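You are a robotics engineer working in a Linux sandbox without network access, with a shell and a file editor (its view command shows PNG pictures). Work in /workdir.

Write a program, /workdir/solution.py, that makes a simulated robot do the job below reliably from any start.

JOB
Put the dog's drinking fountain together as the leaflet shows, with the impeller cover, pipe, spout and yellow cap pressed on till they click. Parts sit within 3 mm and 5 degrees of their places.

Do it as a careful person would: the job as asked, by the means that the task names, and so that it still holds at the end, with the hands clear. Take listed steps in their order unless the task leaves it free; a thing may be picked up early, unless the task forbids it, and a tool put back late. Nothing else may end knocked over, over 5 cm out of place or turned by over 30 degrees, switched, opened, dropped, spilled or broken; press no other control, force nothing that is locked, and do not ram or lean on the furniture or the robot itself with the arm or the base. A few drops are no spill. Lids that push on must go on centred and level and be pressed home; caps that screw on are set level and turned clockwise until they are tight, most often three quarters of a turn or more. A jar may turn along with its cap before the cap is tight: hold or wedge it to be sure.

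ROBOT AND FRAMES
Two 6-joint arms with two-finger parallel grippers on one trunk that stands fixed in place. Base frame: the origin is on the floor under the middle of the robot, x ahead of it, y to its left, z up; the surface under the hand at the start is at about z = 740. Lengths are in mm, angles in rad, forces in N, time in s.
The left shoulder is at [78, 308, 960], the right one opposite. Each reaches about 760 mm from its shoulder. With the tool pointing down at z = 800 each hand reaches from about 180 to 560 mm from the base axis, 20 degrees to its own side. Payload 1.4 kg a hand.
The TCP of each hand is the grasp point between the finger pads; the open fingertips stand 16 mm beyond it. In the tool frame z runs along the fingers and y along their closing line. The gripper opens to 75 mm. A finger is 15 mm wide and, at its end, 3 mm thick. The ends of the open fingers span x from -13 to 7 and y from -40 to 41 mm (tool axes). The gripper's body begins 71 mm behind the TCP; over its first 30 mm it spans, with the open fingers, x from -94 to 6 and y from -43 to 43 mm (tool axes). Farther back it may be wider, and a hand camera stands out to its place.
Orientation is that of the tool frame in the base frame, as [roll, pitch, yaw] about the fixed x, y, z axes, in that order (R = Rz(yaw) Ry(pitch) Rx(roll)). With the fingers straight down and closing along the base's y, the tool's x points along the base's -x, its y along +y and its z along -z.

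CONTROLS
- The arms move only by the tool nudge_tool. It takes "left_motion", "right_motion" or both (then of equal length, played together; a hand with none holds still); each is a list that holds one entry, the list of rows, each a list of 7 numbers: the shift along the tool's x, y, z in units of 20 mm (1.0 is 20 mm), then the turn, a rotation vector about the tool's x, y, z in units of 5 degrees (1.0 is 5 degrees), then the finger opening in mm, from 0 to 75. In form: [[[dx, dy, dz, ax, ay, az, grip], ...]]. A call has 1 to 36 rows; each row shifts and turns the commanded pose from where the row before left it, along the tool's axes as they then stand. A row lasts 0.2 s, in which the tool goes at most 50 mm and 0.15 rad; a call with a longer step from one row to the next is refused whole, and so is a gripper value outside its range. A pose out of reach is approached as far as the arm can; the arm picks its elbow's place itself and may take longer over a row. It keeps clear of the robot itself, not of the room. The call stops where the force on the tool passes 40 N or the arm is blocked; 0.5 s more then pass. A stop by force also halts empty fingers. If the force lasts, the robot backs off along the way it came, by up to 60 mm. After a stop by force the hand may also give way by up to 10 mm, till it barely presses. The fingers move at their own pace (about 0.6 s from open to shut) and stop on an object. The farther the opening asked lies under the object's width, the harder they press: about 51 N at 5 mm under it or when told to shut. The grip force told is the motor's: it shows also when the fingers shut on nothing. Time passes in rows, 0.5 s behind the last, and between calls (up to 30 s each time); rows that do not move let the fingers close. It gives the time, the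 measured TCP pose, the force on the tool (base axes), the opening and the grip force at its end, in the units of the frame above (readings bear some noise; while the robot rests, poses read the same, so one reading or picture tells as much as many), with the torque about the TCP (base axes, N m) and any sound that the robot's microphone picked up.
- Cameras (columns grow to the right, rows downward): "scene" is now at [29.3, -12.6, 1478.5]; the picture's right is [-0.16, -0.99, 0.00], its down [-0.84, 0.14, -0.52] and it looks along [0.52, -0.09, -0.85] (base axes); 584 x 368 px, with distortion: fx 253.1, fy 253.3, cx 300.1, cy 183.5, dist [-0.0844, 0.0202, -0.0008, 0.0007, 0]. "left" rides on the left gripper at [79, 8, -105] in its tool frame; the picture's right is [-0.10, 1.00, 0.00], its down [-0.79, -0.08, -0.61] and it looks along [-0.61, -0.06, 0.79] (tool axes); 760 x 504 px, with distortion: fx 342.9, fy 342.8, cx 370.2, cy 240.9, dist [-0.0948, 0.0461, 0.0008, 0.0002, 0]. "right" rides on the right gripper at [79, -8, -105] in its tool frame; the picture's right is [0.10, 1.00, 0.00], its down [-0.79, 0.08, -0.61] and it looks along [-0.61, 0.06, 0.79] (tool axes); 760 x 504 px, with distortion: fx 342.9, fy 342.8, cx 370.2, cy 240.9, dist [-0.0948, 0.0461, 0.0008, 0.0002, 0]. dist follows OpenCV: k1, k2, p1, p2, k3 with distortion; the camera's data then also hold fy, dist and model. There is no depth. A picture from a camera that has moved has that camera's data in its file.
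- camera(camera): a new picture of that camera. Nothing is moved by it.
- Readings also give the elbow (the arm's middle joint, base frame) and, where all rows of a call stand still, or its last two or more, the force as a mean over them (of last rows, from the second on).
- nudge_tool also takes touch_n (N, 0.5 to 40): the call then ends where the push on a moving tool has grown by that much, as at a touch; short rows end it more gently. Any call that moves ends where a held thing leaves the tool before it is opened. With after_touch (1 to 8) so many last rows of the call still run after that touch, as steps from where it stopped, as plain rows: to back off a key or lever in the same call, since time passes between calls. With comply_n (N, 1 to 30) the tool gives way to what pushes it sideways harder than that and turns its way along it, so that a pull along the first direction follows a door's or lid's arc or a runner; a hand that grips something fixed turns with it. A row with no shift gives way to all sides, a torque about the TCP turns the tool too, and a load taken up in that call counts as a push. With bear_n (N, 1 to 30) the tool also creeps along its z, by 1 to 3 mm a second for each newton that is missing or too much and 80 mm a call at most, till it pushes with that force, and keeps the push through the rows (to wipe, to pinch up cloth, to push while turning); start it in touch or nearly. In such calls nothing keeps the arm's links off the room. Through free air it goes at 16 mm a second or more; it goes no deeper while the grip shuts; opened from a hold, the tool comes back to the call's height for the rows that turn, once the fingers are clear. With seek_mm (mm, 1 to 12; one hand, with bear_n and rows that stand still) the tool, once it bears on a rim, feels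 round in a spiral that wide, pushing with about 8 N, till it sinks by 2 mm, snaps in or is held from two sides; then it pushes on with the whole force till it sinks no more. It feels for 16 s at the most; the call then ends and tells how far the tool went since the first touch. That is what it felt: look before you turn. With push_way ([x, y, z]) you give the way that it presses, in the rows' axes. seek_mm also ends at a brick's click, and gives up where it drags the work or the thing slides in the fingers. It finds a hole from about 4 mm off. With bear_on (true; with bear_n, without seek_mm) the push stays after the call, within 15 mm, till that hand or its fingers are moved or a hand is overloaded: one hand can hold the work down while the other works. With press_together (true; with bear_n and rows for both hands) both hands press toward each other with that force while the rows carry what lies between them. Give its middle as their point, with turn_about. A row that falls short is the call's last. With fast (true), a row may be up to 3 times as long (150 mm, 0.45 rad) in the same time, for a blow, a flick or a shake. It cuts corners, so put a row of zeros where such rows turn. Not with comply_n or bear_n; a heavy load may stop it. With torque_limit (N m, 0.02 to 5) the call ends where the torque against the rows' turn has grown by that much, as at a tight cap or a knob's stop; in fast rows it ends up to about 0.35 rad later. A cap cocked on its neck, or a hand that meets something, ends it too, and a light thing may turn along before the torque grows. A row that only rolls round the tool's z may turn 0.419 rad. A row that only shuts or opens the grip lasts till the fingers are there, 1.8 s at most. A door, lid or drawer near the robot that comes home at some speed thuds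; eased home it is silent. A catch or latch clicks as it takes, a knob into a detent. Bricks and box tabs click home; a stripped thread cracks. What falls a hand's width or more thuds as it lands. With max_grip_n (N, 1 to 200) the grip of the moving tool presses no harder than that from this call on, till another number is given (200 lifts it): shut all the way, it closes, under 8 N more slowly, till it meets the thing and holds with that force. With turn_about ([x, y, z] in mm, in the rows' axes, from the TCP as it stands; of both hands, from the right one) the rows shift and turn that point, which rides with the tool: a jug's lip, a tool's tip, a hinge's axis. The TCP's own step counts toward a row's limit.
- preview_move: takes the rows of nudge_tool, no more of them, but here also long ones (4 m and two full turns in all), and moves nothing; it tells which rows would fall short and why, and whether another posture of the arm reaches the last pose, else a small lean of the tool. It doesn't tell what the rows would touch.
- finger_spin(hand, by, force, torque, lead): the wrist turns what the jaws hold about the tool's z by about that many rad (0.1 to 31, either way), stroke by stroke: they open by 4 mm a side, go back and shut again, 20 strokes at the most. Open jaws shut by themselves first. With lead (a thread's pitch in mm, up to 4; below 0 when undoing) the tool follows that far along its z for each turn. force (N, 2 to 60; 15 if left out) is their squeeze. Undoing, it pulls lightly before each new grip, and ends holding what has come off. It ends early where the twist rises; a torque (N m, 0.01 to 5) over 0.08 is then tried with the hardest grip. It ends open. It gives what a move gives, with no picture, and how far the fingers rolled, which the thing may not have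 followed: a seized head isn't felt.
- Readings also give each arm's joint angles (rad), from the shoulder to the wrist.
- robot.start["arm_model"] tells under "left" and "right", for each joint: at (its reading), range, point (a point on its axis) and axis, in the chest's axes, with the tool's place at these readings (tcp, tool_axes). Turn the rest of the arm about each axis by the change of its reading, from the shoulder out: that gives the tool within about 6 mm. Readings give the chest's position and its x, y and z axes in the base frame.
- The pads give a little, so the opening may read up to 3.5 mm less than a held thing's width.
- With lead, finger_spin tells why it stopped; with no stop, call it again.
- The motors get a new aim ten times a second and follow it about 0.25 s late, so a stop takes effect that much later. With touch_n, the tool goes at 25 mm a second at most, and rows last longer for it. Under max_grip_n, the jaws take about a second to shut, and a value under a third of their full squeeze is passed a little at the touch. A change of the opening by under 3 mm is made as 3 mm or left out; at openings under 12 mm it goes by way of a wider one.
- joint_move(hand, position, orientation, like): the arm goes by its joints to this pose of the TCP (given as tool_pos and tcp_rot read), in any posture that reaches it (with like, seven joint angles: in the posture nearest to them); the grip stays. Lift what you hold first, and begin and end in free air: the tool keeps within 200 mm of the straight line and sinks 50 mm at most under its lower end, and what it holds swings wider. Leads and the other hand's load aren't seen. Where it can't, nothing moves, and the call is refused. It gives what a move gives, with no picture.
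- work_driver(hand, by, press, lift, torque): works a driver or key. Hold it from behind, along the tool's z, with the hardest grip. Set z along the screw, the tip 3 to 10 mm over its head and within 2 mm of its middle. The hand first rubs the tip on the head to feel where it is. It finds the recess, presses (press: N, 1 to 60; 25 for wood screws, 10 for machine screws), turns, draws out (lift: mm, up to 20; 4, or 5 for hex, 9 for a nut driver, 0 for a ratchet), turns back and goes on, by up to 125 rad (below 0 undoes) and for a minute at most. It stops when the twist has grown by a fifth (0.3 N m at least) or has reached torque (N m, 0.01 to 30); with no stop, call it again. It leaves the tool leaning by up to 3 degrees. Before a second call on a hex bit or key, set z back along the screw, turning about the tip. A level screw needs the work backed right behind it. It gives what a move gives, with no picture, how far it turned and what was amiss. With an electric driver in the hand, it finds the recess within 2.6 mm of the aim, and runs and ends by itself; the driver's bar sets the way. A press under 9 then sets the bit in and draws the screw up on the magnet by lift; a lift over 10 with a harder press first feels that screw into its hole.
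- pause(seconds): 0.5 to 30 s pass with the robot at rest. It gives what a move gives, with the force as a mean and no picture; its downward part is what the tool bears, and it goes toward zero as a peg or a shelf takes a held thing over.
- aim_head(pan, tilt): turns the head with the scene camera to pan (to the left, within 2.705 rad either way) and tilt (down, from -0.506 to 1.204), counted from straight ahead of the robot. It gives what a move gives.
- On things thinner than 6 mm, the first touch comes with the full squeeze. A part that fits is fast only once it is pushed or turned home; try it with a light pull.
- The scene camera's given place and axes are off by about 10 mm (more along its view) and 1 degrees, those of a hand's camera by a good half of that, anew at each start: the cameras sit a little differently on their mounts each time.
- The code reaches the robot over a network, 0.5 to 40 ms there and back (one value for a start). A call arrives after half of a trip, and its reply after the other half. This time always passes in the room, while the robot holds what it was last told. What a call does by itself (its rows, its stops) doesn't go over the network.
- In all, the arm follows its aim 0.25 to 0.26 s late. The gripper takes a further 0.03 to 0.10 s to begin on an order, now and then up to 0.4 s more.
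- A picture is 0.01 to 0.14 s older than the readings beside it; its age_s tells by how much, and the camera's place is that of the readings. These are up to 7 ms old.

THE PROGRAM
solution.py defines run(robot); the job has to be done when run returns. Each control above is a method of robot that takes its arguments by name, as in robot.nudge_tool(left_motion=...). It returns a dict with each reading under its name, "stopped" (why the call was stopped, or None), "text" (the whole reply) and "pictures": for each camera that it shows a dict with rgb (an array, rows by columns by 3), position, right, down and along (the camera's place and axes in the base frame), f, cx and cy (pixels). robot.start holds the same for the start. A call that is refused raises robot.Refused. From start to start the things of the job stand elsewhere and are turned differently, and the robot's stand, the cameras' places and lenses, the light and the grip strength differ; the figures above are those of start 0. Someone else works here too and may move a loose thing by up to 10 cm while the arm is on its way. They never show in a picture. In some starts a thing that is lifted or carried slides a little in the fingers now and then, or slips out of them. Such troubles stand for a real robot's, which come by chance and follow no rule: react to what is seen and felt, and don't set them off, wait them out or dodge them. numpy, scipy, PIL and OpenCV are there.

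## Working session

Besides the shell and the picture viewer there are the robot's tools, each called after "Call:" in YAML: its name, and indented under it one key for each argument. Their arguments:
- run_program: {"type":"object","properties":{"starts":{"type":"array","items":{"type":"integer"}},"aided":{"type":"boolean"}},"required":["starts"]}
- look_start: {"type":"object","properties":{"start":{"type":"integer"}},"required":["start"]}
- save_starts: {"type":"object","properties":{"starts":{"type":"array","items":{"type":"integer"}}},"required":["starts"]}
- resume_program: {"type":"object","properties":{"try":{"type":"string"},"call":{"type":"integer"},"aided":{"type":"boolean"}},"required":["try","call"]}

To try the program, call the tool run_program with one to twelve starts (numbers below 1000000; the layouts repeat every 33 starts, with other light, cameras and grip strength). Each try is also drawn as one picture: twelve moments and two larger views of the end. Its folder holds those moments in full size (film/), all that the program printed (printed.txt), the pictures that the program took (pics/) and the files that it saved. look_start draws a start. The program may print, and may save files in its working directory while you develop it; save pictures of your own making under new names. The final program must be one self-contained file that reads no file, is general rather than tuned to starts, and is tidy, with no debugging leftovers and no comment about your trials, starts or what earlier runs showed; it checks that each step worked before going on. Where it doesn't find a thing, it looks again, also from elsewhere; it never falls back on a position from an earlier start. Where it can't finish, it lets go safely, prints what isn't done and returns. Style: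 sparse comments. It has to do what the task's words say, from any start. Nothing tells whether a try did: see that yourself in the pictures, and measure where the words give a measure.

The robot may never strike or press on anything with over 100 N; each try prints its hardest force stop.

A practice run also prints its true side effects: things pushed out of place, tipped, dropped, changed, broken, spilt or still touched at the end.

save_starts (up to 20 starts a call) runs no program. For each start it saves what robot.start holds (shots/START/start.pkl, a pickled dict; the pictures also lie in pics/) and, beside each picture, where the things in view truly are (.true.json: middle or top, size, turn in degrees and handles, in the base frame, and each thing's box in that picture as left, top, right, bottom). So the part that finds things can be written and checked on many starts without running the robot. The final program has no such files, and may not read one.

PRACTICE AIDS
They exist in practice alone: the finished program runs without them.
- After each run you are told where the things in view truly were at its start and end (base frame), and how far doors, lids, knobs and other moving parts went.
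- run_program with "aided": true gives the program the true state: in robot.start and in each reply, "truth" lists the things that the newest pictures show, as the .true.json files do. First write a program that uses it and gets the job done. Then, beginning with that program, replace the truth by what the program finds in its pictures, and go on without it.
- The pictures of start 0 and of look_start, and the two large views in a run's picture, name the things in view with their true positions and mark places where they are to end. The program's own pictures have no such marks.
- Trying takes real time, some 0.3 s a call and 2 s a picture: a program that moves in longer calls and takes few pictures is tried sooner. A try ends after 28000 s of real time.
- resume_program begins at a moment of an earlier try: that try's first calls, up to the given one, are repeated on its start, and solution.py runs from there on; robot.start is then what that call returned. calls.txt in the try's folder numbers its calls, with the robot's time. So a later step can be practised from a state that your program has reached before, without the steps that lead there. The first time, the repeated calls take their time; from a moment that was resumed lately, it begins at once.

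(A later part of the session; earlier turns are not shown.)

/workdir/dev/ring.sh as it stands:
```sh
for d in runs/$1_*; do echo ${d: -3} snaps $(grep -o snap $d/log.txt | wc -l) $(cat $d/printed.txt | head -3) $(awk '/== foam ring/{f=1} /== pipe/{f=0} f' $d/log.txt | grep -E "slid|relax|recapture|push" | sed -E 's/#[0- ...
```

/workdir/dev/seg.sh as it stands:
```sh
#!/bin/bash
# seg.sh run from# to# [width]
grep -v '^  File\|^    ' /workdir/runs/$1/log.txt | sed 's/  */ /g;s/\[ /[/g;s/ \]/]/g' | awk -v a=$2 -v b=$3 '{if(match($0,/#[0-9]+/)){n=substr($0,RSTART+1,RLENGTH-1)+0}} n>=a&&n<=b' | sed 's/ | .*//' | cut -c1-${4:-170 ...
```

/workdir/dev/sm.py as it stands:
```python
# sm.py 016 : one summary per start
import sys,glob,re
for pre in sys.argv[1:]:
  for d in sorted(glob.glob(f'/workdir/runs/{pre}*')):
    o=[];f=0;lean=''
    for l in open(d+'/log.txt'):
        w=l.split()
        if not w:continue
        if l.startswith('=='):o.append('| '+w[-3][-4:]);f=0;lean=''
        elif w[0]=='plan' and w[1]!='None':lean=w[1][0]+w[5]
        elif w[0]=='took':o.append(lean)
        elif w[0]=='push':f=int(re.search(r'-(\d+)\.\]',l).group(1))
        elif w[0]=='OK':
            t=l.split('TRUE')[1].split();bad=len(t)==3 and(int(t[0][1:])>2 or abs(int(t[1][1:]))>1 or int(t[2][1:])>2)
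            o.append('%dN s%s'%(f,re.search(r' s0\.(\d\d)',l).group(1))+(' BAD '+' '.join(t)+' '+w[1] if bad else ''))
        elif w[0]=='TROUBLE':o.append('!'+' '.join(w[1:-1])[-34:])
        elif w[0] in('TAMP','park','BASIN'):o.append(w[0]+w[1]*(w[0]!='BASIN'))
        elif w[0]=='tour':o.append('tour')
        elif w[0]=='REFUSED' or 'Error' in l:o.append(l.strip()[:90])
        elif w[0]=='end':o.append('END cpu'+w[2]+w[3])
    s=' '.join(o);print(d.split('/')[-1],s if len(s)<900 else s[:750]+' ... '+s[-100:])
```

Call:
run_program:
  starts: [239,300,301,302,303,304,305,306,307,308,309,310]
  aided: false

```text
start 239: the program ran to its end; ended at 448 s after 403 calls; force stops 0; side effects: none; picture: runs/034_start239/film.png
truly, at the start (base frame, mm): fountain basin middle [438.0, -145.0, 786.0], turned -89.0 degrees; pump motor middle [309.0, 125.0, 760.0], turned -38.0 degrees; pump impeller middle [372.0, 98.0, 763.0], turned -65.0 degrees; foam ring middle [315.0, -399.0, 761.0], turned -129.0 degrees; filter plate middle [541.0, 286.0, 761.0], turned 156.0 degrees; carbon filter middle [481.0, 148.0, 758.0], turned 127.0 degrees; carbon filter middle [369.0, 236.0, 758.0], turned -102.0 degrees; drinking dish middle [512.0, -493.0, 762.0], turned -82.0 degrees; impeller cover middle [404.0, 141.0, 764.0], turned 5.0 degrees; riser pipe middle [542.0, 86.0, 788.0], turned -102.0 degrees; dome spout middle [533.0, -321.0, 763.0], turned -90.0 degrees; spout cap middle [275.0, -300.0, 748.0], turned -105.0 degrees; drying board middle [467.0, 215.0, 744.0], turned -102.0 degrees; drying board middle [439.0, -427.0, 744.0], turned -90.0 degrees; leaflet middle [729.0, -135.0, 873.0], turned -90.0 degrees
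truly, at the end (base frame, mm): fountain basin middle [438.0, -145.0, 786.0], turned -89.0 degrees; filter plate middle [439.0, -145.0, 818.0], turned 118.0 degrees; carbon filter middle [416.0, -99.0, 819.0], turned -128.0 degrees; drinking dish middle [439.0, -146.0, 839.0], turned -41.0 degrees; riser pipe middle [439.0, -146.0, 830.0], turned -122.0 degrees; dome spout middle [439.0, -146.0, 870.0], turned -75.0 degrees; spout cap middle [439.0, -146.0, 884.0], turned -65.0 degrees; drying board middle [439.0, -427.0, 744.0], turned -90.0 degrees; drying board middle [467.0, 215.0, 744.0], turned -102.0 degrees

start 300: the program ran to its end; ended at 414 s after 374 calls; force stops 0; side effects: none; picture: runs/034_start300/film.png
truly, at the start (base frame, mm): fountain basin middle [479.0, -80.0, 786.0], turned 102.0 degrees; pump motor middle [376.0, 112.0, 760.0], turned 144.0 degrees; pump impeller middle [489.0, 115.0, 763.0], turned -84.0 degrees; foam ring middle [366.0, -430.0, 761.0], turned -83.0 degrees; filter plate middle [570.0, 312.0, 761.0], turned 32.0 degrees; carbon filter middle [364.0, 339.0, 758.0], turned 142.0 degrees; carbon filter middle [390.0, 245.0, 758.0], turned -48.0 degrees; drinking dish middle [572.0, -474.0, 761.0], turned 46.0 degrees; impeller cover middle [532.0, 134.0, 764.0], turned -166.0 degrees; riser pipe middle [613.0, 129.0, 788.0], turned -84.0 degrees; dome spout middle [540.0, -276.0, 763.0], turned -26.0 degrees; spout cap middle [461.0, -303.0, 757.0], turned -122.0 degrees; drying board middle [501.0, 227.0, 744.0], turned -84.0 degrees; drying board middle [475.0, -402.0, 744.0], turned -86.0 degrees
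truly, at the end (base frame, mm): fountain basin middle [479.0, -80.0, 786.0], turned 102.0 degrees; filter plate middle [479.0, -79.0, 818.0], turned -11.0 degrees; carbon filter middle [429.0, -69.0, 819.0], turned 90.0 degrees; drinking dish middle [479.0, -79.0, 839.0], turned 86.0 degrees; riser pipe middle [480.0, -79.0, 830.0], turned -101.0 degrees; dome spout middle [480.0, -79.0, 870.0], turned 172.0 degrees; spout cap middle [480.0, -79.0, 884.0], turned -94.0 degrees; drying board middle [475.0, -402.0, 744.0], turned -86.0 degrees; drying board middle [501.0, 227.0, 744.0], turned -84.0 degrees

start 301: the program ran to its end; ended at 377 s after 388 calls; force stops 0; side effects: none; picture: runs/034_start301/film.png
truly, at the start (base frame, mm): fountain basin middle [486.0, 32.0, 786.0], turned -176.0 degrees; pump motor middle [323.0, 217.0, 763.0], turned 109.0 degrees; pump impeller middle [404.0, 224.0, 763.0], turned 63.0 degrees; foam ring middle [339.0, -200.0, 761.0], turned 141.0 degrees; filter plate middle [528.0, 409.0, 761.0], turned -151.0 degrees; carbon filter middle [344.0, 439.0, 758.0], turned 79.0 degrees; carbon filter middle [312.0, 346.0, 755.0], turned -177.0 degrees; drinking dish middle [393.0, -406.0, 762.0], turned 172.0 degrees; impeller cover middle [500.0, 230.0, 764.0], turned -141.0 degrees; riser pipe middle [544.0, 202.0, 788.0], turned -92.0 degrees; dome spout middle [533.0, -229.0, 763.0], turned -96.0 degrees; spout cap middle [511.0, -137.0, 748.0], turned -77.0 degrees; drying board middle [447.0, 314.0, 744.0], turned -92.0 degrees; drying board middle [428.0, -324.0, 744.0], turned -96.0 degrees
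truly, at the end (base frame, mm): fountain basin middle [486.0, 32.0, 786.0], turned -176.0 degrees; filter plate middle [486.0, 33.0, 818.0], turned 171.0 degrees; carbon filter middle [538.0, 26.0, 819.0], turned 17.0 degrees; carbon filter middle [434.0, 42.0, 819.0], turned 108.0 degrees; drinking dish middle [486.0, 33.0, 839.0], turned -143.0 degrees; riser pipe middle [485.0, 33.0, 830.0], turned -106.0 degrees; dome spout middle [485.0, 33.0, 870.0], turned -61.0 degrees; spout cap middle [485.0, 33.0, 884.0], turned -54.0 degrees; drying board middle [428.0, -324.0, 744.0], turned -96.0 degrees; drying board middle [447.0, 314.0, 744.0], turned -92.0 degrees

start 302: the program ran to its end; ended at 418 s after 408 calls; force stops 0; side effects: none; picture: runs/034_start302/film.png
truly, at the start (base frame, mm): fountain basin middle [502.0, -106.0, 786.0], turned -88.0 degrees; pump motor middle [338.0, 64.0, 760.0], turned 27.0 degrees; pump impeller middle [401.0, 123.0, 763.0], turned -98.0 degrees; foam ring middle [342.0, -250.0, 759.0], turned 74.0 degrees; filter plate middle [515.0, 294.0, 761.0], turned -151.0 degrees; carbon filter middle [343.0, 334.0, 758.0], turned 74.0 degrees; carbon filter middle [321.0, 151.0, 756.0], turned -139.0 degrees; drinking dish middle [524.0, -487.0, 760.0], turned -159.0 degrees; impeller cover middle [499.0, 101.0, 764.0], turned 73.0 degrees; riser pipe middle [551.0, 91.0, 788.0], turned -92.0 degrees; dome spout middle [522.0, -292.0, 763.0], turned -92.0 degrees; spout cap middle [313.0, -415.0, 757.0], turned -40.0 degrees; drying board middle [456.0, 206.0, 744.0], turned -92.0 degrees; drying board middle [425.0, -394.0, 744.0], turned -92.0 degrees
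truly, at the end (base frame, mm): fountain basin middle [502.0, -106.0, 786.0], turned -88.0 degrees; filter plate middle [502.0, -107.0, 818.0], turned 169.0 degrees; carbon filter middle [553.0, -116.0, 819.0], turned -16.0 degrees; drinking dish middle [502.0, -107.0, 839.0], turned -100.0 degrees; dome spout middle [502.0, -106.0, 870.0], turned 29.0 degrees; spout cap middle [502.0, -106.0, 884.0], turned -100.0 degrees; drying board middle [425.0, -394.0, 744.0], turned -92.0 degrees; drying board middle [456.0, 206.0, 744.0], turned -92.0 degrees

start 303: the program ran to its end; ended at 400 s after 390 calls; force stops 0; side effects: none; picture: runs/034_start303/film.png
truly, at the start (base frame, mm): fountain basin middle [487.0, -74.0, 786.0], turned 173.0 degrees; pump motor middle [370.0, 84.0, 760.0], turned -151.0 degrees; pump impeller middle [501.0, 80.0, 763.0], turned 117.0 degrees; foam ring middle [417.0, -234.0, 760.0], turned 177.0 degrees; filter plate middle [543.0, 238.0, 761.0], turned -93.0 degrees; carbon filter middle [418.0, 319.0, 758.0], turned 173.0 degrees; carbon filter middle [403.0, 237.0, 758.0], turned 9.0 degrees; drinking dish middle [593.0, -455.0, 760.0], turned -72.0 degrees; impeller cover middle [554.0, 78.0, 764.0], turned 10.0 degrees; riser pipe middle [604.0, 84.0, 788.0], turned -93.0 degrees; dome spout middle [403.0, -372.0, 763.0], turned 34.0 degrees; spout cap middle [532.0, -308.0, 757.0], turned 126.0 degrees; drying board middle [511.0, 200.0, 744.0], turned -93.0 degrees; drying board middle [504.0, -367.0, 744.0], turned -85.0 degrees
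truly, at the end (base frame, mm): fountain basin middle [487.0, -74.0, 786.0], turned 173.0 degrees; filter plate middle [488.0, -75.0, 818.0], turned -120.0 degrees; carbon filter middle [514.0, -30.0, 819.0], turned 133.0 degrees; drinking dish middle [487.0, -74.0, 839.0], turned -14.0 degrees; riser pipe middle [487.0, -75.0, 830.0], turned -113.0 degrees; dome spout middle [487.0, -75.0, 870.0], turned 80.0 degrees; spout cap middle [487.0, -75.0, 884.0], turned 162.0 degrees; drying board middle [504.0, -367.0, 744.0], turned -85.0 degrees; drying board middle [511.0, 200.0, 744.0], turned -93.0 degrees

start 304: the program ran to its end; ended at 1246 s after 1127 calls; force stops 0; side effects: none; picture: runs/034_start304/film.png
truly, at the start (base frame, mm): fountain basin middle [440.0, -65.0, 786.0], turned -91.0 degrees; pump motor middle [319.0, 142.0, 763.0], turned 0.0 degrees; pump impeller middle [353.0, 90.0, 763.0], turned 76.0 degrees; foam ring middle [370.0, -228.0, 760.0], turned -151.0 degrees; filter plate middle [502.0, 255.0, 761.0], turned -170.0 degrees; carbon filter middle [299.0, 328.0, 757.0], turned -143.0 degrees; carbon filter middle [336.0, 245.0, 758.0], turned -96.0 degrees; drinking dish middle [506.0, -421.0, 761.0], turned 94.0 degrees; impeller cover middle [410.0, 76.0, 764.0], turned -91.0 degrees; riser pipe middle [475.0, 74.0, 788.0], turned -91.0 degrees; dome spout middle [521.0, -261.0, 761.0], turned -119.0 degrees; spout cap middle [280.0, -333.0, 757.0], turned 83.0 degrees; drying board middle [378.0, 187.0, 744.0], turned -91.0 degrees; drying board middle [389.0, -370.0, 744.0], turned -90.0 degrees; leaflet middle [679.0, -85.0, 873.0], turned -90.0 degrees
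truly, at the end (base frame, mm): fountain basin middle [440.0, -66.0, 786.0], turned -91.0 degrees; foam ring middle [494.0, -62.0, 787.0], turned -99.0 degrees; filter plate middle [444.0, -65.0, 832.0], turned 86.0 degrees; carbon filter middle [299.0, 328.0, 757.0], turned -143.0 degrees; carbon filter middle [336.0, 245.0, 758.0], turned -96.0 degrees; drinking dish middle [506.0, -421.0, 761.0], turned 94.0 degrees; dome spout middle [521.0, -261.0, 761.0], turned -119.0 degrees; spout cap middle [280.0, -333.0, 757.0], turned 83.0 degrees; drying board middle [389.0, -370.0, 744.0], turned -90.0 degrees; drying board middle [378.0, 187.0, 744.0], turned -91.0 degrees
Stopped (filter plate: it is not to be seen). Not put on: filter plate, carbon filter, carbon filter, dish, spout, yellow cap
The foam ring was put on, but is no longer seen in its place.
The pipe was put on, but is no longer seen in its place.

start 305: the program ran to its end; ended at 484 s after 448 calls; force stops 0; side effects: none; picture: runs/034_start305/film.png
truly, at the start (base frame, mm): fountain basin middle [438.0, -145.0, 786.0], turned -89.0 degrees; pump motor middle [309.0, 125.0, 760.0], turned -38.0 degrees; pump impeller middle [372.0, 98.0, 763.0], turned -65.0 degrees; foam ring middle [315.0, -399.0, 761.0], turned -129.0 degrees; filter plate middle [541.0, 286.0, 761.0], turned 156.0 degrees; carbon filter middle [481.0, 148.0, 758.0], turned 127.0 degrees; carbon filter middle [369.0, 236.0, 758.0], turned -102.0 degrees; drinking dish middle [512.0, -493.0, 762.0], turned -82.0 degrees; impeller cover middle [404.0, 141.0, 764.0], turned 5.0 degrees; riser pipe middle [542.0, 86.0, 788.0], turned -102.0 degrees; dome spout middle [533.0, -321.0, 763.0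], turned -90.0 degrees; spout cap middle [275.0, -300.0, 748.0], turned -105.0 degrees; drying board middle [467.0, 215.0, 744.0], turned -102.0 degrees; drying board middle [439.0, -427.0, 744.0], turned -90.0 degrees
truly, at the end (base frame, mm): fountain basin middle [438.0, -145.0, 786.0], turned -89.0 degrees; filter plate middle [439.0, -145.0, 818.0], turned 113.0 degrees; carbon filter middle [419.0, -98.0, 819.0], turned 104.0 degrees; drinking dish middle [439.0, -146.0, 839.0], turned -26.0 degrees; riser pipe middle [439.0, -145.0, 830.0], turned -142.0 degrees; dome spout middle [439.0, -145.0, 870.0], turned -69.0 degrees; spout cap middle [439.0, -145.0, 884.0], turned -28.0 degrees; drying board middle [439.0, -427.0, 744.0], turned -90.0 degrees; drying board middle [467.0, 215.0, 744.0], turned -102.0 degrees

start 306: the program ran to its end; ended at 457 s after 431 calls; force stops 0; side effects: none; picture: runs/034_start306/film.png
truly, at the start (base frame, mm): fountain basin middle [404.0, -129.0, 786.0], turned 169.0 degrees; pump motor middle [321.0, 32.0, 759.0], turned 23.0 degrees; pump impeller middle [324.0, 371.0, 750.0], turned -49.0 degrees; foam ring middle [364.0, -479.0, 761.0], turned -128.0 degrees; filter plate middle [472.0, 292.0, 761.0], turned -2.0 degrees; carbon filter middle [330.0, 217.0, 758.0], turned -12.0 degrees; carbon filter middle [344.0, 155.0, 758.0], turned -83.0 degrees; drinking dish middle [551.0, -552.0, 760.0], turned 133.0 degrees; impeller cover middle [491.0, 62.0, 764.0], turned -83.0 degrees; riser pipe middle [555.0, 70.0, 788.0], turned -83.0 degrees; dome spout middle [406.0, -353.0, 763.0], turned -129.0 degrees; spout cap middle [487.0, -378.0, 757.0], turned 60.0 degrees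; drying board middle [443.0, 167.0, 744.0], turned -83.0 degrees; drying board middle [450.0, -465.0, 744.0], turned -93.0 degrees
truly, at the end (base frame, mm): fountain basin middle [404.0, -129.0, 786.0], turned 169.0 degrees; filter plate middle [404.0, -129.0, 818.0], turned -59.0 degrees; carbon filter middle [378.0, -84.0, 819.0], turned -36.0 degrees; carbon filter middle [430.0, -174.0, 819.0], turned -110.0 degrees; drinking dish middle [404.0, -128.0, 839.0], turned -161.0 degrees; riser pipe middle [404.0, -129.0, 830.0], turned -110.0 degrees; dome spout middle [404.0, -129.0, 870.0], turned -78.0 degrees; spout cap middle [404.0, -129.0, 884.0], turned 156.0 degrees; drying board middle [450.0, -465.0, 744.0], turned -93.0 degrees; drying board middle [443.0, 167.0, 744.0], turned -83.0 degrees

start 307: the program ran to its end; ended at 390 s after 384 calls; force stops 0; side effects: none; picture: runs/034_start307/film.png
truly, at the start (base frame, mm): fountain basin middle [498.0, -131.0, 786.0], turned -102.0 degrees; pump motor middle [346.0, 52.0, 763.0], turned 130.0 degrees; pump impeller middle [411.0, 61.0, 763.0], turned -86.0 degrees; foam ring middle [360.0, -357.0, 760.0], turned 105.0 degrees; filter plate middle [525.0, 221.0, 761.0], turned -86.0 degrees; carbon filter middle [366.0, 267.0, 758.0], turned -172.0 degrees; carbon filter middle [379.0, 168.0, 758.0], turned 170.0 degrees; drinking dish middle [454.0, -561.0, 762.0], turned 160.0 degrees; impeller cover middle [471.0, 65.0, 764.0], turned -86.0 degrees; riser pipe middle [536.0, 69.0, 788.0], turned -86.0 degrees; dome spout middle [444.0, -380.0, 763.0], turned -97.0 degrees; spout cap middle [507.0, -383.0, 757.0], turned -169.0 degrees; drying board middle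 [429.0, 173.0, 744.0], turned -86.0 degrees
truly, at the end (base frame, mm): fountain basin middle [498.0, -131.0, 786.0], turned -102.0 degrees; filter plate middle [499.0, -131.0, 818.0], turned -109.0 degrees; carbon filter middle [516.0, -82.0, 819.0], turned 154.0 degrees; drinking dish middle [499.0, -132.0, 839.0], turned -157.0 degrees; riser pipe middle [499.0, -132.0, 830.0], turned -97.0 degrees; dome spout middle [499.0, -132.0, 870.0], turned -56.0 degrees; spout cap middle [499.0, -132.0, 884.0], turned -144.0 degrees; drying board middle [480.0, -477.0, 744.0], turned -87.0 degrees; drying board middle [429.0, 173.0, 744.0], turned -86.0 degrees

start 308: the program ran to its end; ended at 361 s after 358 calls; force stops 0; side effects: none; picture: runs/034_start308/film.png
truly, at the start (base frame, mm): fountain basin middle [464.0, -137.0, 786.0], turned -90.0 degrees; pump motor middle [292.0, 65.0, 763.0], turned -118.0 degrees; pump impeller middle [312.0, 168.0, 763.0], turned -159.0 degrees; foam ring middle [259.0, -384.0, 759.0], turned -33.0 degrees; filter plate middle [441.0, 255.0, 761.0], turned 102.0 degrees; carbon filter middle [360.0, 101.0, 758.0], turned 83.0 degrees; carbon filter middle [285.0, 265.0, 758.0], turned -75.0 degrees; drinking dish middle [419.0, -459.0, 762.0], turned -90.0 degrees; impeller cover middle [450.0, 59.0, 764.0], turned 1.0 degrees; riser pipe middle [490.0, 59.0, 788.0], turned -84.0 degrees; dome spout middle [514.0, -308.0, 763.0], turned 158.0 degrees; spout cap middle [360.0, -307.0, 757.0], turned -180.0 degrees; drying board middle [379.0, 158.0, 744.0], turned -84.0 degrees; drying board middle [393.0, -423.0, 744.0], turned -90.0 degrees; leaflet middle [685.0, -163.0, 873.0],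 turned -91.0 degrees
truly, at the end (base frame, mm): fountain basin middle [464.0, -137.0, 786.0], turned -90.0 degrees; filter plate middle [463.0, -136.0, 818.0], turned 66.0 degrees; drinking dish middle [463.0, -136.0, 839.0], turned -38.0 degrees; riser pipe middle [463.0, -136.0, 830.0], turned -97.0 degrees; dome spout middle [463.0, -136.0, 870.0], turned 156.0 degrees; spout cap middle [463.0, -136.0, 884.0], turned 169.0 degrees; drying board middle [393.0, -423.0, 744.0], turned -90.0 degrees; drying board middle [379.0, 158.0, 744.0], turned -84.0 degrees

start 309: the program ran to its end; ended at 453 s after 438 calls; force stops 0; side effects: none; picture: runs/034_start309/film.png
truly, at the start (base frame, mm): fountain basin middle [468.0, -39.0, 786.0], turned -87.0 degrees; pump motor middle [375.0, 147.0, 763.0], turned -90.0 degrees; pump impeller middle [329.0, 200.0, 763.0], turned -178.0 degrees; foam ring middle [402.0, -208.0, 761.0], turned -90.0 degrees; filter plate middle [512.0, 291.0, 761.0], turned 10.0 degrees; carbon filter middle [317.0, 375.0, 758.0], turned 161.0 degrees; carbon filter middle [309.0, 306.0, 758.0], turned 103.0 degrees; drinking dish middle [491.0, -407.0, 762.0], turned 170.0 degrees; impeller cover middle [484.0, 114.0, 760.0], turned -172.0 degrees; riser pipe middle [537.0, 156.0, 788.0], turned -88.0 degrees; dome spout middle [539.0, -220.0, 763.0], turned -85.0 degrees; spout cap middle [484.0, -231.0, 757.0], turned -166.0 degrees; drying board middle [434.0, 263.0, 744.0], turned -88.0 degrees; drying board middle [454.0, -334.0, 744.0], turned -85.0 degrees
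truly, at the end (base frame, mm): fountain basin middle [468.0, -39.0, 786.0], turned -87.0 degrees; filter plate middle [468.0, -39.0, 818.0], turned -32.0 degrees; carbon filter middle [424.0, -12.0, 819.0], turned 113.0 degrees; carbon filter middle [512.0, -68.0, 819.0], turned 7.0 degrees; drinking dish middle [468.0, -39.0, 839.0], turned -147.0 degrees; riser pipe middle [469.0, -39.0, 830.0], turned -113.0 degrees; dome spout middle [469.0, -39.0, 870.0], turned -64.0 degrees; spout cap middle [469.0, -39.0, 884.0], turned -139.0 degrees; drying board middle [454.0, -334.0, 744.0], turned -85.0 degrees; drying board middle [434.0, 263.0, 744.0], turned -88.0 degrees

start 310: the program ran to its end; ended at 426 s after 391 calls; force stops 0; side effects: none; picture: runs/034_start310/film.png
truly, at the start (base frame, mm): fountain basin middle [491.0, -123.0, 786.0], turned -77.0 degrees; pump motor middle [383.0, 41.0, 763.0], turned 162.0 degrees; pump impeller middle [368.0, 101.0, 763.0], turned 124.0 degrees; foam ring middle [386.0, -322.0, 761.0], turned -104.0 degrees; filter plate middle [570.0, 235.0, 761.0], turned 169.0 degrees; carbon filter middle [364.0, 293.0, 756.0], turned 92.0 degrees; carbon filter middle [362.0, 170.0, 758.0], turned -29.0 degrees; drinking dish middle [435.0, -552.0, 762.0], turned 86.0 degrees; impeller cover middle [493.0, 36.0, 764.0], turned -92.0 degrees; riser pipe middle [557.0, 33.0, 788.0], turned -92.0 degrees; dome spout middle [567.0, -360.0, 763.0], turned -104.0 degrees; spout cap middle [448.0, -312.0, 757.0], turned 167.0 degrees; drying board middle [450.0, -440.0, 744.0], turned -104.0 degrees; drying board middle [462.0, 147.0, 744.0], turned -92.0 degrees
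truly, at the end (base frame, mm): fountain basin middle [491.0, -123.0, 786.0], turned -77.0 degrees; filter plate middle [491.0, -123.0, 818.0], turned 133.0 degrees; carbon filter middle [456.0, -87.0, 819.0], turned -48.0 degrees; carbon filter middle [527.0, -162.0, 819.0], turned -47.0 degrees; drinking dish middle [491.0, -123.0, 839.0], turned 145.0 degrees; riser pipe middle [492.0, -123.0, 830.0], turned -99.0 degrees; dome spout middle [492.0, -123.0, 870.0], turned -76.0 degrees; spout cap middle [492.0, -123.0, 884.0], turned -163.0 degrees; drying board middle [450.0, -440.0, 744.0], turned -104.0 degrees; drying board middle [462.0, 147.0, 744.0], turned -92.0 degrees
```

```bash
cd /workdir && python3 dev/sm.py 034; bash dev/ring.sh 034; bash dev/seg.sh 034_start304 90 330 150
```

```text
034_start239 tour | otor r14 17N s32 | ller r21 12N s55 | over r28 12N s47 | ring r0 0N s73 | pipe l35 17N s72 | late l35 7N s78 | lter l21 12N s74 | lter r42 12N s48 | dish r14 0N s51 | pout r7 17N s62 | cap r151 park#345 r75 park#367 r0 17N s55 END cpu101#403
034_start300 tour tour | otor r14 17N s41 | ller l28 12N s75 | over l21 12N s68 | ring r7 0N s85 | pipe l28 17N s77 | late l28 0N s78 | lter l35 12N s73 | lter l21 12N s76 | dish r28 0N s70 | pout r0 17N s74 | cap r14 17N s76 END cpu80#374
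034_start301 tour | otor l14 17N s32 | ller l14 12N s56 | over l7 17N s66 | ring r21 0N s87 | pipe l14 17N s75 | late l21 0N s75 | lter l28 12N s66 | lter l7 12N s73 | dish r28 7N s44 | pout r28 17N s69 | cap r28 7N s69 END cpu67#388
034_start302 tour | otor r14 17N s45 | ller r21 12N s64 | over l35 TAMP#114 17N s64 | ring r21 0N s87 | pipe l35 7N s70 | late l42 0N s69 | lter l0 park#233 r21 12N s72 | lter r7 12N s75 | dish r14 0N s65 | pout r0 17N s77 | cap r0 TAMP#393 17N s72 END cpu63#408
034_start303 tour | otor r14 !d pose is now the measured one #33 r14 17N s46 | ller !it has moved #71 r28 12N s64 | over l28 17N s62 | ring r28 7N s87 | pipe l35 7N s62 | late l35 0N s73 | lter l28 12N s73 | lter r42 12N s60 | dish r28 0N s68 | pout r14 17N s72 | cap r14 12N s73 END cpu68#390
034_start304 tour | otor r14 17N s37 | ller r7 12N s71 | over r14 TAMP#102 17N s54 | ring r28 r14 7N s76 | pipe l21 7N s76 | late l21 park#298 l28 park#404 l35 park#516 l42 park#624 l21 !it is out of reach #682 !it is out of reach #686 park#686 l28 park#792 l35 park#908 l21 !it is out of reach #938 !it is out of reach #947 !it is out of reach #948 r42 park#962 r0 !it is out of reach #993 !it is out of reach #994 !it is out of reach #995 !it is out of reach #996 !it is not where it was #1003 tour !it is not to be seen #1030 tour BASIN !it is not to be seen #1053 tour !it is not to be seen #1074 tour BASIN !it is not to be seen #1097 tour !it is not to be seen #1124 ! plate: it is not to be seen #1126 END cpu180#1127
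034_start305 tour | otor r14 17N s46 | ller r14 12N s57 | over r28 17N s62 | ring r0 r7 0N s86 | pipe l21 park#183 r0 17N s73 | late l35 0N s79 | lter l21 12N s79 | lter r42 12N s61 | dish r14 0N s69 | pout r7 17N s80 | cap r143 park#393 r75 park#412 r0 17N s70 END cpu118#448
034_start306 tour tour | otor r14 17N s43 | ller l49 park#81 r14 12N s66 | over !it has moved #141 l28 12N s59 | ring r0 0N s86 | pipe l28 17N s71 | late l28 0N s72 | lter r21 12N s67 | lter l14 12N s69 | dish r28 0N s68 | pout r0 TAMP#387 22N s78 | cap r0 17N s68 END cpu100#431
034_start307 tour | otor r14 17N s37 | ller r14 12N s60 | over r28 17N s57 | ring r14 0N s87 | pipe r42 12N s68 | late l42 7N s64 | lter !it has moved #226 l35 12N s66 | lter r49 12N s62 | dish r14 0N s76 | pout r14 17N s71 | cap r14 17N s77 END cpu66#384
034_start308 tour | otor r14 17N s37 | ller r21 12N s61 | over r21 12N s60 | ring !it is out of reach #115 r0 0N s83 | pipe r28 17N s79 | late l35 7N s68 | lter r14 12N s68 | lter r35 12N s59 | dish r7 0N s55 | pout r14 17N s71 | cap r0 12N s63 END cpu63#358
034_start309 tour tour | otor l14 17N s43 | ller l21 12N s68 | over l49 TAMP#130 17N s53 | ring r7 0N s80 | pipe l21 7N s72 | late l28 0N s77 | lter l28 12N s50 | lter l7 12N s70 | dish r14 ! pose is now the measured one #316 r21 0N s64 | pout r14 17N s69 | cap r14 17N s75 END cpu152#438
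034_start310 tour | otor r14 17N s44 | ller r14 12N s65 | over l35 TAMP#116 17N s69 | ring r7 7N s88 | pipe l35 7N s67 | late l42 7N s71 | lter r28 12N s61 | lter l21 12N s74 | dish r14 0N s65 | pout r14 17N s72 | cap r14 TAMP#376 17N s77 END cpu66#391
239 snaps 4 slid w51.8 off[-0.2 -0.7 11.4] relax w53.3 off[ 0.9 -0.1 12.5] recapture t0.3 s0.73
300 snaps 4 slid w54.5 off[-0.3 -0.1 11.2] relax w54.5 off[ 0.4 -0.3 13. ] recapture t0.2 s0.85
301 snaps 4 slid w51.7 off[ 1.6 0.9 14.4] relax w53.6 off[ 2.4 -0.5 14. ] recapture t0.1 s0.87
302 snaps 4 slid w55.2 off[ 1.4 -0.6 9.5] relax w55.3 off[ 1.5 -1.1 10. ] recapture t0.3 s0.87
303 snaps 4 slid w51.4 off[ 1.7 2.4 16.2] push w51.4 off[ 1.4 0. 10.4] relax w51.4 off[ 3.6 1.7 13.2] recapture t0.1 s0.87
304 snaps 2 Stopped (filter plate: it is not to be seen). Not put on: filter plate, carbon filter, carbon filter, dish, spout, yellow cap The foam ring was put on, but is no longer seen in its place. The pipe was put on, but is no longer seen in its place. slid w54.0 off[ 5.5 2.7 17.1] push w55.5 off[ 1.9 2. 11.8] relax w55.5 off[ 3.6 1. 13.2] recapture t16.3 s0.71
305 snaps 4 slid w54.6 off[ 0.9 -0.7 15.4] relax w54.6 off[ 0.5 -1.1 15.6] recapture t21.9 s0.81 slid w54.8 off[ 0.9 0.6 12. ]
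306 snaps 4 slid w52.1 off[ 1. 1.8 15.3] relax w52.1 off[ 1.8 1.3 17.1] recapture t0.2 s0.86
307 snaps 4 slid w54.0 off[ 0.6 2.5 11.6] relax w54.4 off[ 1. 2.6 13. ] recapture t0.1 s0.87
308 snaps 4 slid w52.0 off[-0.2 -0.4 10.9] relax w51.8 off[ 0.1 -0.5 11.8] recapture t0.2 s0.83
309 snaps 4 slid w52.8 off[ 0.3 -0.2 12.3] relax w53.9 off[ 0.2 0. 13.8] recapture t0.4 s0.80
310 snaps 4 slid w51.7 off[ 0.3 1.1 16.2] push w51.6 off[ 0.4 0.5 13.6] relax w51.7 off[ 0.2 0.8 15.1] recapture t0.1 s0.88
 look #90 t124 w33.1 cover [439.6 -67.7 808.5] t0.3 s0.44 seat[0.5 -1.5 20.5]
 look #92 t125 w33.1 cover [440. -65. 804.] t0.5 s0.42 seat[1.4 -0.9 15.9]
 look #94 t126 w33.1 cover [438.2 -64.2 799.] t0.2 s0.44 seat[-0.5 0.2 10.9]
 slid #95 t127 F[-3.8 -2.3 3.] w33.1 off[0.5 -1.2 -0.4] tilt0.1 miss [0.5 -1.2 1.1]
 push [-0. -0. -7.] #96 t128 F[1.2 0.4 5.8] w33.1 off[-0.8 -0.2 -1.4] tilt0.2
 push [-0. -0. -12.] #97 t129 F[-0.7 -0.9 11.8] w33.1 off[-1.3 -0.6 -3.2] tilt0.5
 relax #98 t131 F[-2. -0.6 1.5] w33.1 off[0.1 -0.1 0.1] tilt0.1
 look #99 t131 w33.1 cover [438.7 -64.1 788.4] t0.2 s0.48 seat[-0. 0.3 0.3]
 release #99 t131
 look #102 t133 w41.8 cover [438.7 -64.6 788.5] t1.2 s0.51 seat[-0.2 -0.3 0.4]
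 TAMP #102 t133
 look #105 t136 w18.6 cover [438.6 -64.6 788.4] t1.1 s0.53 seat[-0.3 -0.3 0.3]
 look #107 t137 w18.6 cover [438.5 -64.6 788.4] t1.0 s0.51 seat[-0.4 -0.3 0.3]
 look #109 t138 w18.6 cover [438.4 -64.7 788.4] t1.0 s0.45 seat[-0.4 -0.3 0.3]
 slid #110 t140 F[-2.9 -2.1 1.4] miss [1.3 1. 1.6]
 push [-0. -0. -7.] #111 t141 F[6.1 2.9 7.1]
 push [-0. -0. -12.] #112 t142 F[1.8 0.7 10.1]
 #113 {'heard': 'snap'}
 push [-0. -0. -17.] #113 t143 F[3.3 1. 16.8]
 relax #114 t144 F[-1.3 -1.8 0.2]
 look #116 t145 w18.6 cover [438.6 -64.7 787.6] t0.8 s0.54 seat[-0.2 -0.3 -0.5]
 OK #116 t145 cover [438.6 -64.7 787.6] t0.8 s0.54 [-0.2 -0.3 -0.5] 63/40 TRUE None
== foam ring #116 t145
 plan right cost 0.9 lean 28 seat
 look #118 t148 w67.6 ring [368.7 -229.2 759.5] t17.1 s0.74
 settle ring [368.7 -229.2 759.5] t17.1 s0.74
 plan right cost 0.9 lean 28 seat
 look #120 t150 w67.6 ring [368.7 -229.3 759.6] t17.1 s0.76
 look #122 t152 w67.6 ring [368.7 -229.4 759.7] t17.2 s0.76
 look #124 t152 w67.6 ring [368.6 -229.4 759.8] t17.2 s0.76
 took #125 t154 w49.0
 look #127 t156 w43.7 ring [368.7 -229.2 782.3] t17.6 s0.68
 look #129 t158 w43.7 ring [440. -66.9 880.3] t0.1 s0.65 seat[0.9 -1.5 96.5]
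 look #131 t160 w43.7 ring [439.5 -66.8 816.8] t0.3 s0.62 seat[0.5 -1.5 33.1]
 look #133 t161 w43.7 ring [439.7 -65.6 811.] t0.2 s0.63 seat[0.7 -0.2 27.4]
 look #135 t162 w43.7 ring [438.9 -65.1 805.8] t0.2 s0.59 seat[-0. 0.3 22.2]
 slid #137 t164 F[-1.7 -0.2 1.4] w54.0 off[5.5 2.7 17.1] tilt1.5 miss [5. 2.4 6.6]
 push [-0. -0. -7.] #138 t165 F[1.2 0.1 7.9] w55.5 off[1.9 2. 11.8] tilt0.6
 relax #139 t166 F[-3.4 -2.8 1.] w55.5 off[3.6 1. 13.2] tilt0.8
 release #139 t166
 look #142 t168 w63.5 ring [439. -65.4 786.6] t0.0 s0.59 MISS1 seat[-0. -0. 3.]
 recapture ring [441.4 -63.9 793.8] t16.3 s0.71
 plan right cost 0.3 lean 14 seat
 look #144 t174 w67.3 ring [441.3 -64.1 793.6] t16.3 s0.81
 settle ring [441.3 -64.1 793.6] t16.3 s0.81
 plan right cost 0.3 lean 14 seat
 look #146 t176 w67.3 ring [441.4 -64.1 793.7] t16.3 s0.81
 look #148 t177 w67.3 ring [441.3 -64.1 793.8] t16.4 s0.72
 look #150 t178 w67.3 ring [441.3 -64.1 793.8] t16.3 s0.74
 took #151 t180 w54.3
 look #154 t182 w55.5 ring [441.8 -63.7 816.5] t16.1 s0.71 seat[0. 0.3 33.4]
 look #156 t184 w55.5 ring [439.9 -66.9 880.9] t0.1 s0.66 seat[1. -1.3 97.4]
 look #158 t186 w55.5 ring [439.4 -66.4 818.1] t0.3 s0.67 seat[0.5 -0.8 34.6]
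 look #160 t187 w55.5 ring [439.1 -64.6 810.9] t0.2 s0.68 seat[0.7 -0.6 27.4]
 look #162 t188 w55.5 ring [439.4 -63.5 805.3] t0.2 s0.66 seat[0.8 0.7 21.9]
 look #164 t189 w55.5 ring [438. -64.7 805.5] t0.2 s0.68 seat[-0.7 -0.5 22.2]
 slid #166 t191 F[0. 0.9 1.2] w55.5 off[-0.6 -0.2 9.7] tilt0.0 miss [-0.6 -0.2 -0.8]
 relax #167 t192 F[0.3 0. -0.5] w55.5 off[-1. -0.6 10.2] tilt0.1
 release #167 t192
 look #170 t194 w63.5 ring [437.7 -65. 784.3] t0.1 s0.76 seat[-1. -0.7 0.9]
 recapture ring [437.7 -65. 784.3] t0.1 s0.76
 OK #170 t194 ring [437.7 -65. 784.3] t0.1 s0.76 [-1. -0.7 0.9] 83/87 TRUE None
== pipe #170 t194
 plan right cost 1.0 lean 21 seat
 look #172 t199 w31.5 pipe [475.3 75.8 787.] t2.1 s0.49
 settle pipe [475.3 75.8 787.] t2.1 s0.49
 plan left cost 1.0 lean 21 seat
 look #175 t208 w30.0 pipe [474.3 74.7 787.7] t0.7 s0.73
 settle pipe [474.3 74.7 787.7] t0.7 s0.73
 plan left cost 1.0 lean 21 seat
 look #177 t209 w30.0 pipe [474.3 74.6 787.4] t0.5 s0.74
 look #179 t210 w30.0 pipe [474.2 74.5 787.8] t0.4 s0.69
 took #180 t212 w16.3
 look #182 t213 w16.3 pipe [472.1 78. 809.3] t1.0 s0.68
 look #184 t215 w16.3 pipe [436.7 -68.7 897.7] t0.3 s0.70 seat[-2.1 -2. 68.3]
 look #186 t216 w16.3 pipe [438. -66.6 851.3] t0.2 s0.75 seat[-0.9 0.1 21.9]
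 look #188 t218 w16.3 pipe [439. -66.6 851.] t0.1 s0.74 seat[0.2 -0. 21.6]
 look #190 t218 w16.3 pipe [438.1 -66.4 842.7] t0.1 s0.75 seat[-0.7 0.2 13.3]
 slid #191 t220 F[-1.5 0.1 7.9] w16.3 off[0.4 -1. 11.7] tilt0.4 miss [0.2 -0.7 13.2]
 #192 {'heard': 'snap'}
 push [-0. -0. -7.] #192 t221 F[-3.9 3.6 5.5] w16.3 off[-1.6 -0.3 -0.5] tilt0.5
 relax #193 t222 F[4.7 -3.6 0.8] w16.3 off[-1.7 -1.2 2.9] tilt0.6
 look #194 t222 w16.3 pipe [438.6 -68.5 831.6] t2.1 s0.66 seat[1. -1.5 2.3]
 release #194 t222
 look #197 t225 w26.2 pipe [438.7 -67.1 831.5] t3.1 s0.76 seat[1.2 -1.8 2.3]
 OK #197 t225 pipe [438.7 -67.1 831.5] t3.1 s0.76 [1.2 -1.8 2.3] 77/95 TRUE None
== filter plate #197 t225
 plan left cost 0.5 lean 21 seat
 look #199 t228 w42.2 plate [502.8 256.3 760.6] t0.4 s0.75
 settle plate [502.8 256.3 760.6] t0.4 s0.75
 plan left cost 0.4 lean 21 seat
 look #201 t231 w42.2 plate [500.8 254.2 759.3] t0.5 s0.73
 look #203 t232 w42.2 plate [500.7 253.7 759.3] t0.5 s0.70
 took #204 t233 w29.3
 look #206 t234 w29.3 plate [496.7 255.1 779.] t1.6 s0.70
 look #208 t238 w29.3 plate [436.2 -67.5 908.] t1.3 s0.72 seat[-2.1 -0.2 90.]
 look #210 t239 w29.3 plate [436.1 -66.4 887.5] t1.1 s0.71 seat[-2.3 0.8 69.5]
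 look #212 t240 w29.3 plate [438.3 -67. 888.2] t0.1 s0.71 seat[0. 0. 70.2]
 look #214 t241 w29.3 plate [439. -67.7 883.1] t0.4 s0.72 seat[0.7 -0.8 65.1]
 look #216 t242 w29.3 plate [437.5 -65.6 882.2] t0.3 s0.72 seat[-0.9 1.5 64.1]
 look #218 t243 w29.3 plate [438.2 -68.4 884.5] t0.3 s0.72 seat[0. -1.3 66.5]
 slid #219 t244 F[4.2 -4.7 6.] w29.3 off[5.1 -3.9 62.8] tilt1.7 miss [4.6 -3.3 11.7]
 push [-0. -0. -7.] #220 t246 F[-4. 3.8 5.7] w29.3 off[1. -0.2 59.2] tilt0.7
 relax #221 t247 F[0.2 -0.9 -0.3] w29.3 off[2.3 -1. 62.7] tilt1.1
 look #222 t247 w29.3 plate [440.4 -67.5 880.4] t0.5 s0.69 seat[2.1 -0.6 62.4]
 slid #223 t248 F[-0.7 1.3 -1.7] w29.3 off[0.3 0.6 61.8] tilt0.1 miss [0.3 0.7 -0.6]
 slid #224 t249 F[0.3 0.1 5.8] w29.3 off[6.6 -5.2 62.1] tilt2.5 miss [5.9 -4.4 15.7]
 push [-0. -0. -7.] #225 t251 F[-0.2 0.8 8.3] w29.3 off[1. -1. 59.] tilt1.0
 relax #226 t252 F[-3.5 4. -3.5] w29.3 off[1.7 -0.4 61.5] tilt1.3
 look #227 t252 w29.3 plate [440.1 -67.2 879.5] t1.2 s0.67 seat[1.9 -0.3 61.5]
 slid #228 t253 F[-1.5 1.8 -2.2] w29.3 off[1.1 0.6 61.4] tilt0.1 miss [1. 0.7 -0.]
 look #230 t254 w29.3 plate [437.9 -63.7 880.7] t0.6 s0.69 seat[-0.4 3.4 62.7]
 look #232 t255 w29.3 plate [436.6 -65.7 880.9] t0.1 s0.69 seat[-1.7 1.4 62.8]
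 slid #233 t256 F[1.9 -1.8 5.7] w29.3 off[6.4 -6.3 61.9] tilt2.6 miss [5.6 -5.4 14.4]
 push [-0. -0. -7.] #234 t258 F[-2.9 3.7 6.7] w29.3 off[0.2 -0.9 58.5] tilt1.0
 relax #235 t259 F[-0.7 2.2 -1.5] w29.3 off[0.7 -1.1 61.9] tilt1.3
 look #236 t259 w29.3 plate [439.4 -67.7 879.8] t1.3 s0.68 seat[1.3 -0.8 61.8]
 slid #237 t260 F[-3.2 2.5 -2.1] w29.3 off[-0.2 0.4 61.2] tilt0.2 miss [-0.2 0.5 -0.6]
 slid #238 t261 F[4.5 -3.9 4.7] w29.3 off[4.5 -5. 62.2] tilt2.5 miss [3.8 -4.2 16.3]
 push [-0. -0. -7.] #239 t263 F[-1.1 1.5 8.1] w29.3 off[0.9 -0.9 58.5] tilt1.2
 relax #240 t264 F[6.4 -5.2 1.1] w29.3 off[2.5 -1.6 62.3] tilt1.8
 look #241 t264 w29.3 plate [440. -68.1 880.] t1.6 s0.68 seat[2. -1.2 62.]
 slid #242 t265 F[-5.3 4.6 -3.4] w29.3 off[-1.2 0.8 60.8] tilt0.0 miss [-1.2 0.8 -1.2]
 look #244 t266 w29.3 plate [438.9 -67.7 881.7] t0.2 s0.69 seat[0.6 -0.5 63.7]
 look #246 t267 w29.3 plate [438.8 -68.3 882.9] t0.2 s0.69 seat[0.5 -1.2 64.9]
 slid #247 t268 F[0.9 -1. 2.8] w29.3 off[3. -2.6 61.5] tilt1.5 miss [2.5 -2.2 12.]
 push [-0. -0. -7.] #248 t270 F[-1.2 1.8 6.4] w29.3 off[0.8 -0. 58.4] tilt0.6
 relax #249 t271 F[2.2 -2.4 0.6] w29.3 off[2. -0.3 61.4] tilt1.1
 look #250 t271 w29.3 plate [439.5 -67.2 879.3] t0.9 s0.68 seat[1.4 -0.2 61.3]
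 slid #251 t272 F[0.9 -1.2 -1.7] w29.3 off[0.2 -0.4 61.3] tilt0.3 miss [0.1 -0.4 0.1]
 slid #252 t273 F[3.6 -4.1 5.9] w29.3 off[6.3 -5.9 62.2] tilt2.5 miss [5.5 -5.1 16.2]
 push [-0. -0. -7.] #253 t275 F[3.6 -3.1 9.9] w29.3 off[0.7 -0.6 58.4] tilt1.0
 relax #254 t276 F[2. -2. -0.1] w29.3 off[1.7 -1.5 61.6] tilt1.5
 look #255 t276 w29.3 plate [440.1 -68.2 879.5] t1.4 s0.68 seat[2.1 -1.4 61.5]
 slid #256 t277 F[-5.3 4.2 -3.5] w29.3 off[-1. -0.1 60.7] tilt0.1 miss [-1.1 -0.1 -0.8]
 look #258 t278 w29.3 plate [437.4 -66.8 881.1] t0.2 s0.68 seat[-0.8 0.3 63.1]
 slid #259 t279 F[3.1 -2.6 5.5] w29.3 off[8.4 -8.3 62.2] tilt2.6 miss [7.6 -7.5 14.4]
 push [-0. -0. -7.] #260 t281 F[-1. 0.7 7.1] w29.3 off[0.3 -0.3 58.] tilt0.7
 relax #261 t282 F[-0.3 1.2 -1.9] w29.3 off[1.7 -0.5 61.3] tilt1.0
 look #262 t282 w29.3 plate [439.6 -67.3 879.2] t0.9 s0.69 seat[1.5 -0.3 61.2]
 slid #263 t283 F[-0.1 1.5 -1.1] w29.3 off[0.4 1.1 60.6] tilt0.2 miss [0.5 1. -0.6]
 slid #264 t284 F[1.9 -2.4 4.8] w29.3 off[6.5 -6.8 61.7] tilt2.6 miss [5.8 -5.9 16.4]
 push [-0. -0. -7.] #265 t286 F[-0.7 0.9 7.5] w29.3 off[0.4 -0.2 57.9] tilt0.8
 relax #266 t287 F[5. -4.7 2.] w29.3 off[2. -1.2 61.9] tilt1.4
 look #267 t287 w29.3 plate [440.2 -67.7 879.6] t1.3 s0.68 seat[2.1 -0.8 61.6]
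 slid #268 t288 F[1.2 -1.6 -1.8] w29.3 off[-0.3 0.5 61.4] tilt0.0 miss [-0.3 0.5 -0.2]
 look #270 t289 w29.3 plate [436. -63.3 880.1] t0.7 s0.70 seat[-2.4 3.9 62.1]
 look #272 t290 w29.3 plate [436.6 -64.5 881.4] t0.1 s0.68 seat[-1.7 2.6 63.4]
 slid #273 t291 F[1.3 -2.2 3.9] w29.3 off[4.7 -5. 61.] tilt2.1 miss [4.1 -4.3 13.]
 push [-0. -0. -7.] #274 t292 F[-2.1 1.7 6.5] w29.3 off[0.3 0. 57.7] tilt0.9
 relax #275 t294 F[2.6 -4. 0.2] w29.3 off[1.4 -0.6 61.3] tilt1.4
 look #276 t294 w29.3 plate [439.9 -67.4 879.2] t1.4 s0.69 seat[1.9 -0.5 61.2]
 slid #277 t295 F[-4.8 6.1 -3.7] w29.3 off[-0.8 -0. 61.9] tilt0.2 miss [-0.7 0. 0.7]
 slid #278 t296 F[2.9 -2.7 4.7] w29.3 off[7.9 -7.1 61.4] tilt2.7 miss [7.1 -6.2 14.8]
 push [-0. -0. -7.] #279 t297 F[0.3 0.7 7.8] w29.3 off[0. -0.5 57.5] tilt0.8
 relax #280 t298 F[2.7 -2.3 0.3] w29.3 off[0.9 -1.1 61.2] tilt1.3
 look #281 t298 w29.3 plate [439.3 -67.8 879.1] t1.1 s0.68 seat[1.2 -0.8 61.1]
 slid #282 t300 F[-4.8 4.9 -3.5] w29.3 off[-0.2 0.9 61.4] tilt0.3 miss [-0.3 1. 0.3]
 look #284 t301 w29.3 plate [439.8 -69.4 883.7] t0.2 s0.69 seat[1.5 -2.3 65.7]
 slid #285 t302 F[1.4 -1.5 1.5] w29.3 off[2.1 -2.7 61.] tilt1.1 miss [1.8 -2.3 10.8]
 push [-0. -0. -7.] #286 t304 F[-1.3 0.8 5.8] w29.3 off[0.6 0.3 57.5] tilt0.6
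 relax #287 t305 F[-4.9 5.4 -3.5] w29.3 off[0.6 0.6 60.] tilt0.7
 look #288 t305 w29.3 plate [438.8 -66.5 878.1] t0.7 s0.69 seat[0.6 0.5 60.1]
 slid #289 t306 F[2.2 -1.5 4.6] w29.3 off[6.9 -7.1 61.] tilt3.0 miss [6.1 -6.1 16.2]
 push [-0. -0. -7.] #290 t308 F[-0.8 1.1 7.6] w29.3 off[-0.4 -0.6 56.8] tilt0.8
 relax #291 t309 F[-3.4 3.9 -1.7] w29.3 off[0.6 -0.7 59.7] tilt1.2
 look #292 t309 w29.3 plate [438.8 -67.5 877.6] t1.1 s0.69 seat[0.7 -0.5 59.6]
 slid #293 t310 F[1.8 -2.4 -0.6] w29.3 off[0.4 -0.3 61.1] tilt0.3 miss [0.3 -0.2 1.4]
 slid #294 t311 F[0.5 0. 2.6] w29.3 off[3.8 -4.6 59.6] tilt1.8 miss [3.2 -4. 13.9]
 push [-0. -0. -7.] #295 t312 F[-4.6 4.1 5.2] w29.3 off[-1.4 -1.1 56.2] tilt0.6
 relax #296 t314 F[0.7 0. -1.5] w29.3 off[-0. -1.3 59.6] tilt1.2
 look #297 t314 w29.3 plate [438.3 -68. 877.4] t1.1 s0.68 seat[0.2 -1. 59.3]
 slid #298 t315 F[-5. 4.7 -3.4] w29.3 off[1.1 1.2 59.7] tilt0.3 miss [1. 1.3 0.4]
 park #298 t315
 look #301 t321 w29.3 plate [441.5 427. 768.6] t0.6 s0.71
 slid #302 t322 F[-0.4 0.6 -1.3] miss [0.6 -0.2 0.5]
 relax #303 t323 F[2.5 0.5 -2.3]
 release #303 t323
 look #307 t326 w38.0 plate [441.4 427.9 750.1] t0.8 s0.77
 settle plate [441.4 427.9 750.1] t0.8 s0.77
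 plan left cost 0.6 lean 28 seat
 look #309 t328 w42.2 plate [441.5 427.7 750.] t0.8 s0.75
 settle plate [441.5 427.7 750.] t0.8 s0.75
 plan left cost 0.6 lean 28 seat
 look #311 t330 w42.2 plate [441.5 427.6 749.5] t0.9 s0.72
 look #313 t332 w42.2 plate [441.5 427.6 749.5] t0.9 s0.70
 took #314 t333 w28.9
 look #316 t334 w28.9 plate [438. 426.5 768.4] t1.8 s0.68
 look #318 t339 w28.9 plate [435. -66.2 907.4] t1.4 s0.68 seat[-3.1 1. 89.4]
 look #320 t340 w28.9 plate [436.4 -65. 891.1] t0.9 s0.68 seat[-1.9 2. 73.1]
 look #322 t341 w28.9 plate [438. -66.6 888.2] t0.0 s0.67 seat[-0.1 0.4 70.2]
 look #324 t342 w28.9 plate [438.3 -67.1 882.] t0.1 s0.66 seat[0.2 -0.2 64.]
 slid #325 t344 F[0.8 -0.7 4.] w28.9 off[13.3 -11.6 66.6] tilt4.2 miss [11.8 -10.4 17.7]
 push [-0. -0. -7.] #326 t345 F[-5.1 4. 7.7] w28.9 off[4.7 0.3 60.6] tilt2.0
 relax #327 t346 F[-3.7 4.4 -0.9] w28.9 off[5.1 -1. 63.8] tilt2.6
 look #328 t346 w28.9 plate [442.5 -67.6 881.7] t2.1 s0.66 seat[4.8 -0.5 63.7]
 slid #329 t348 F[-0.9 0.7 -2.8] w28.9 off[-0.2 0.5 64.4] tilt0.4 miss [-0.3 0.3 0.7]
 slid #330 t349 F[-2.8 1.6 4.8] w28.9 off[14.7 -12.4 66.3] tilt4.7 miss [13.1 -11.1 16.9]
```

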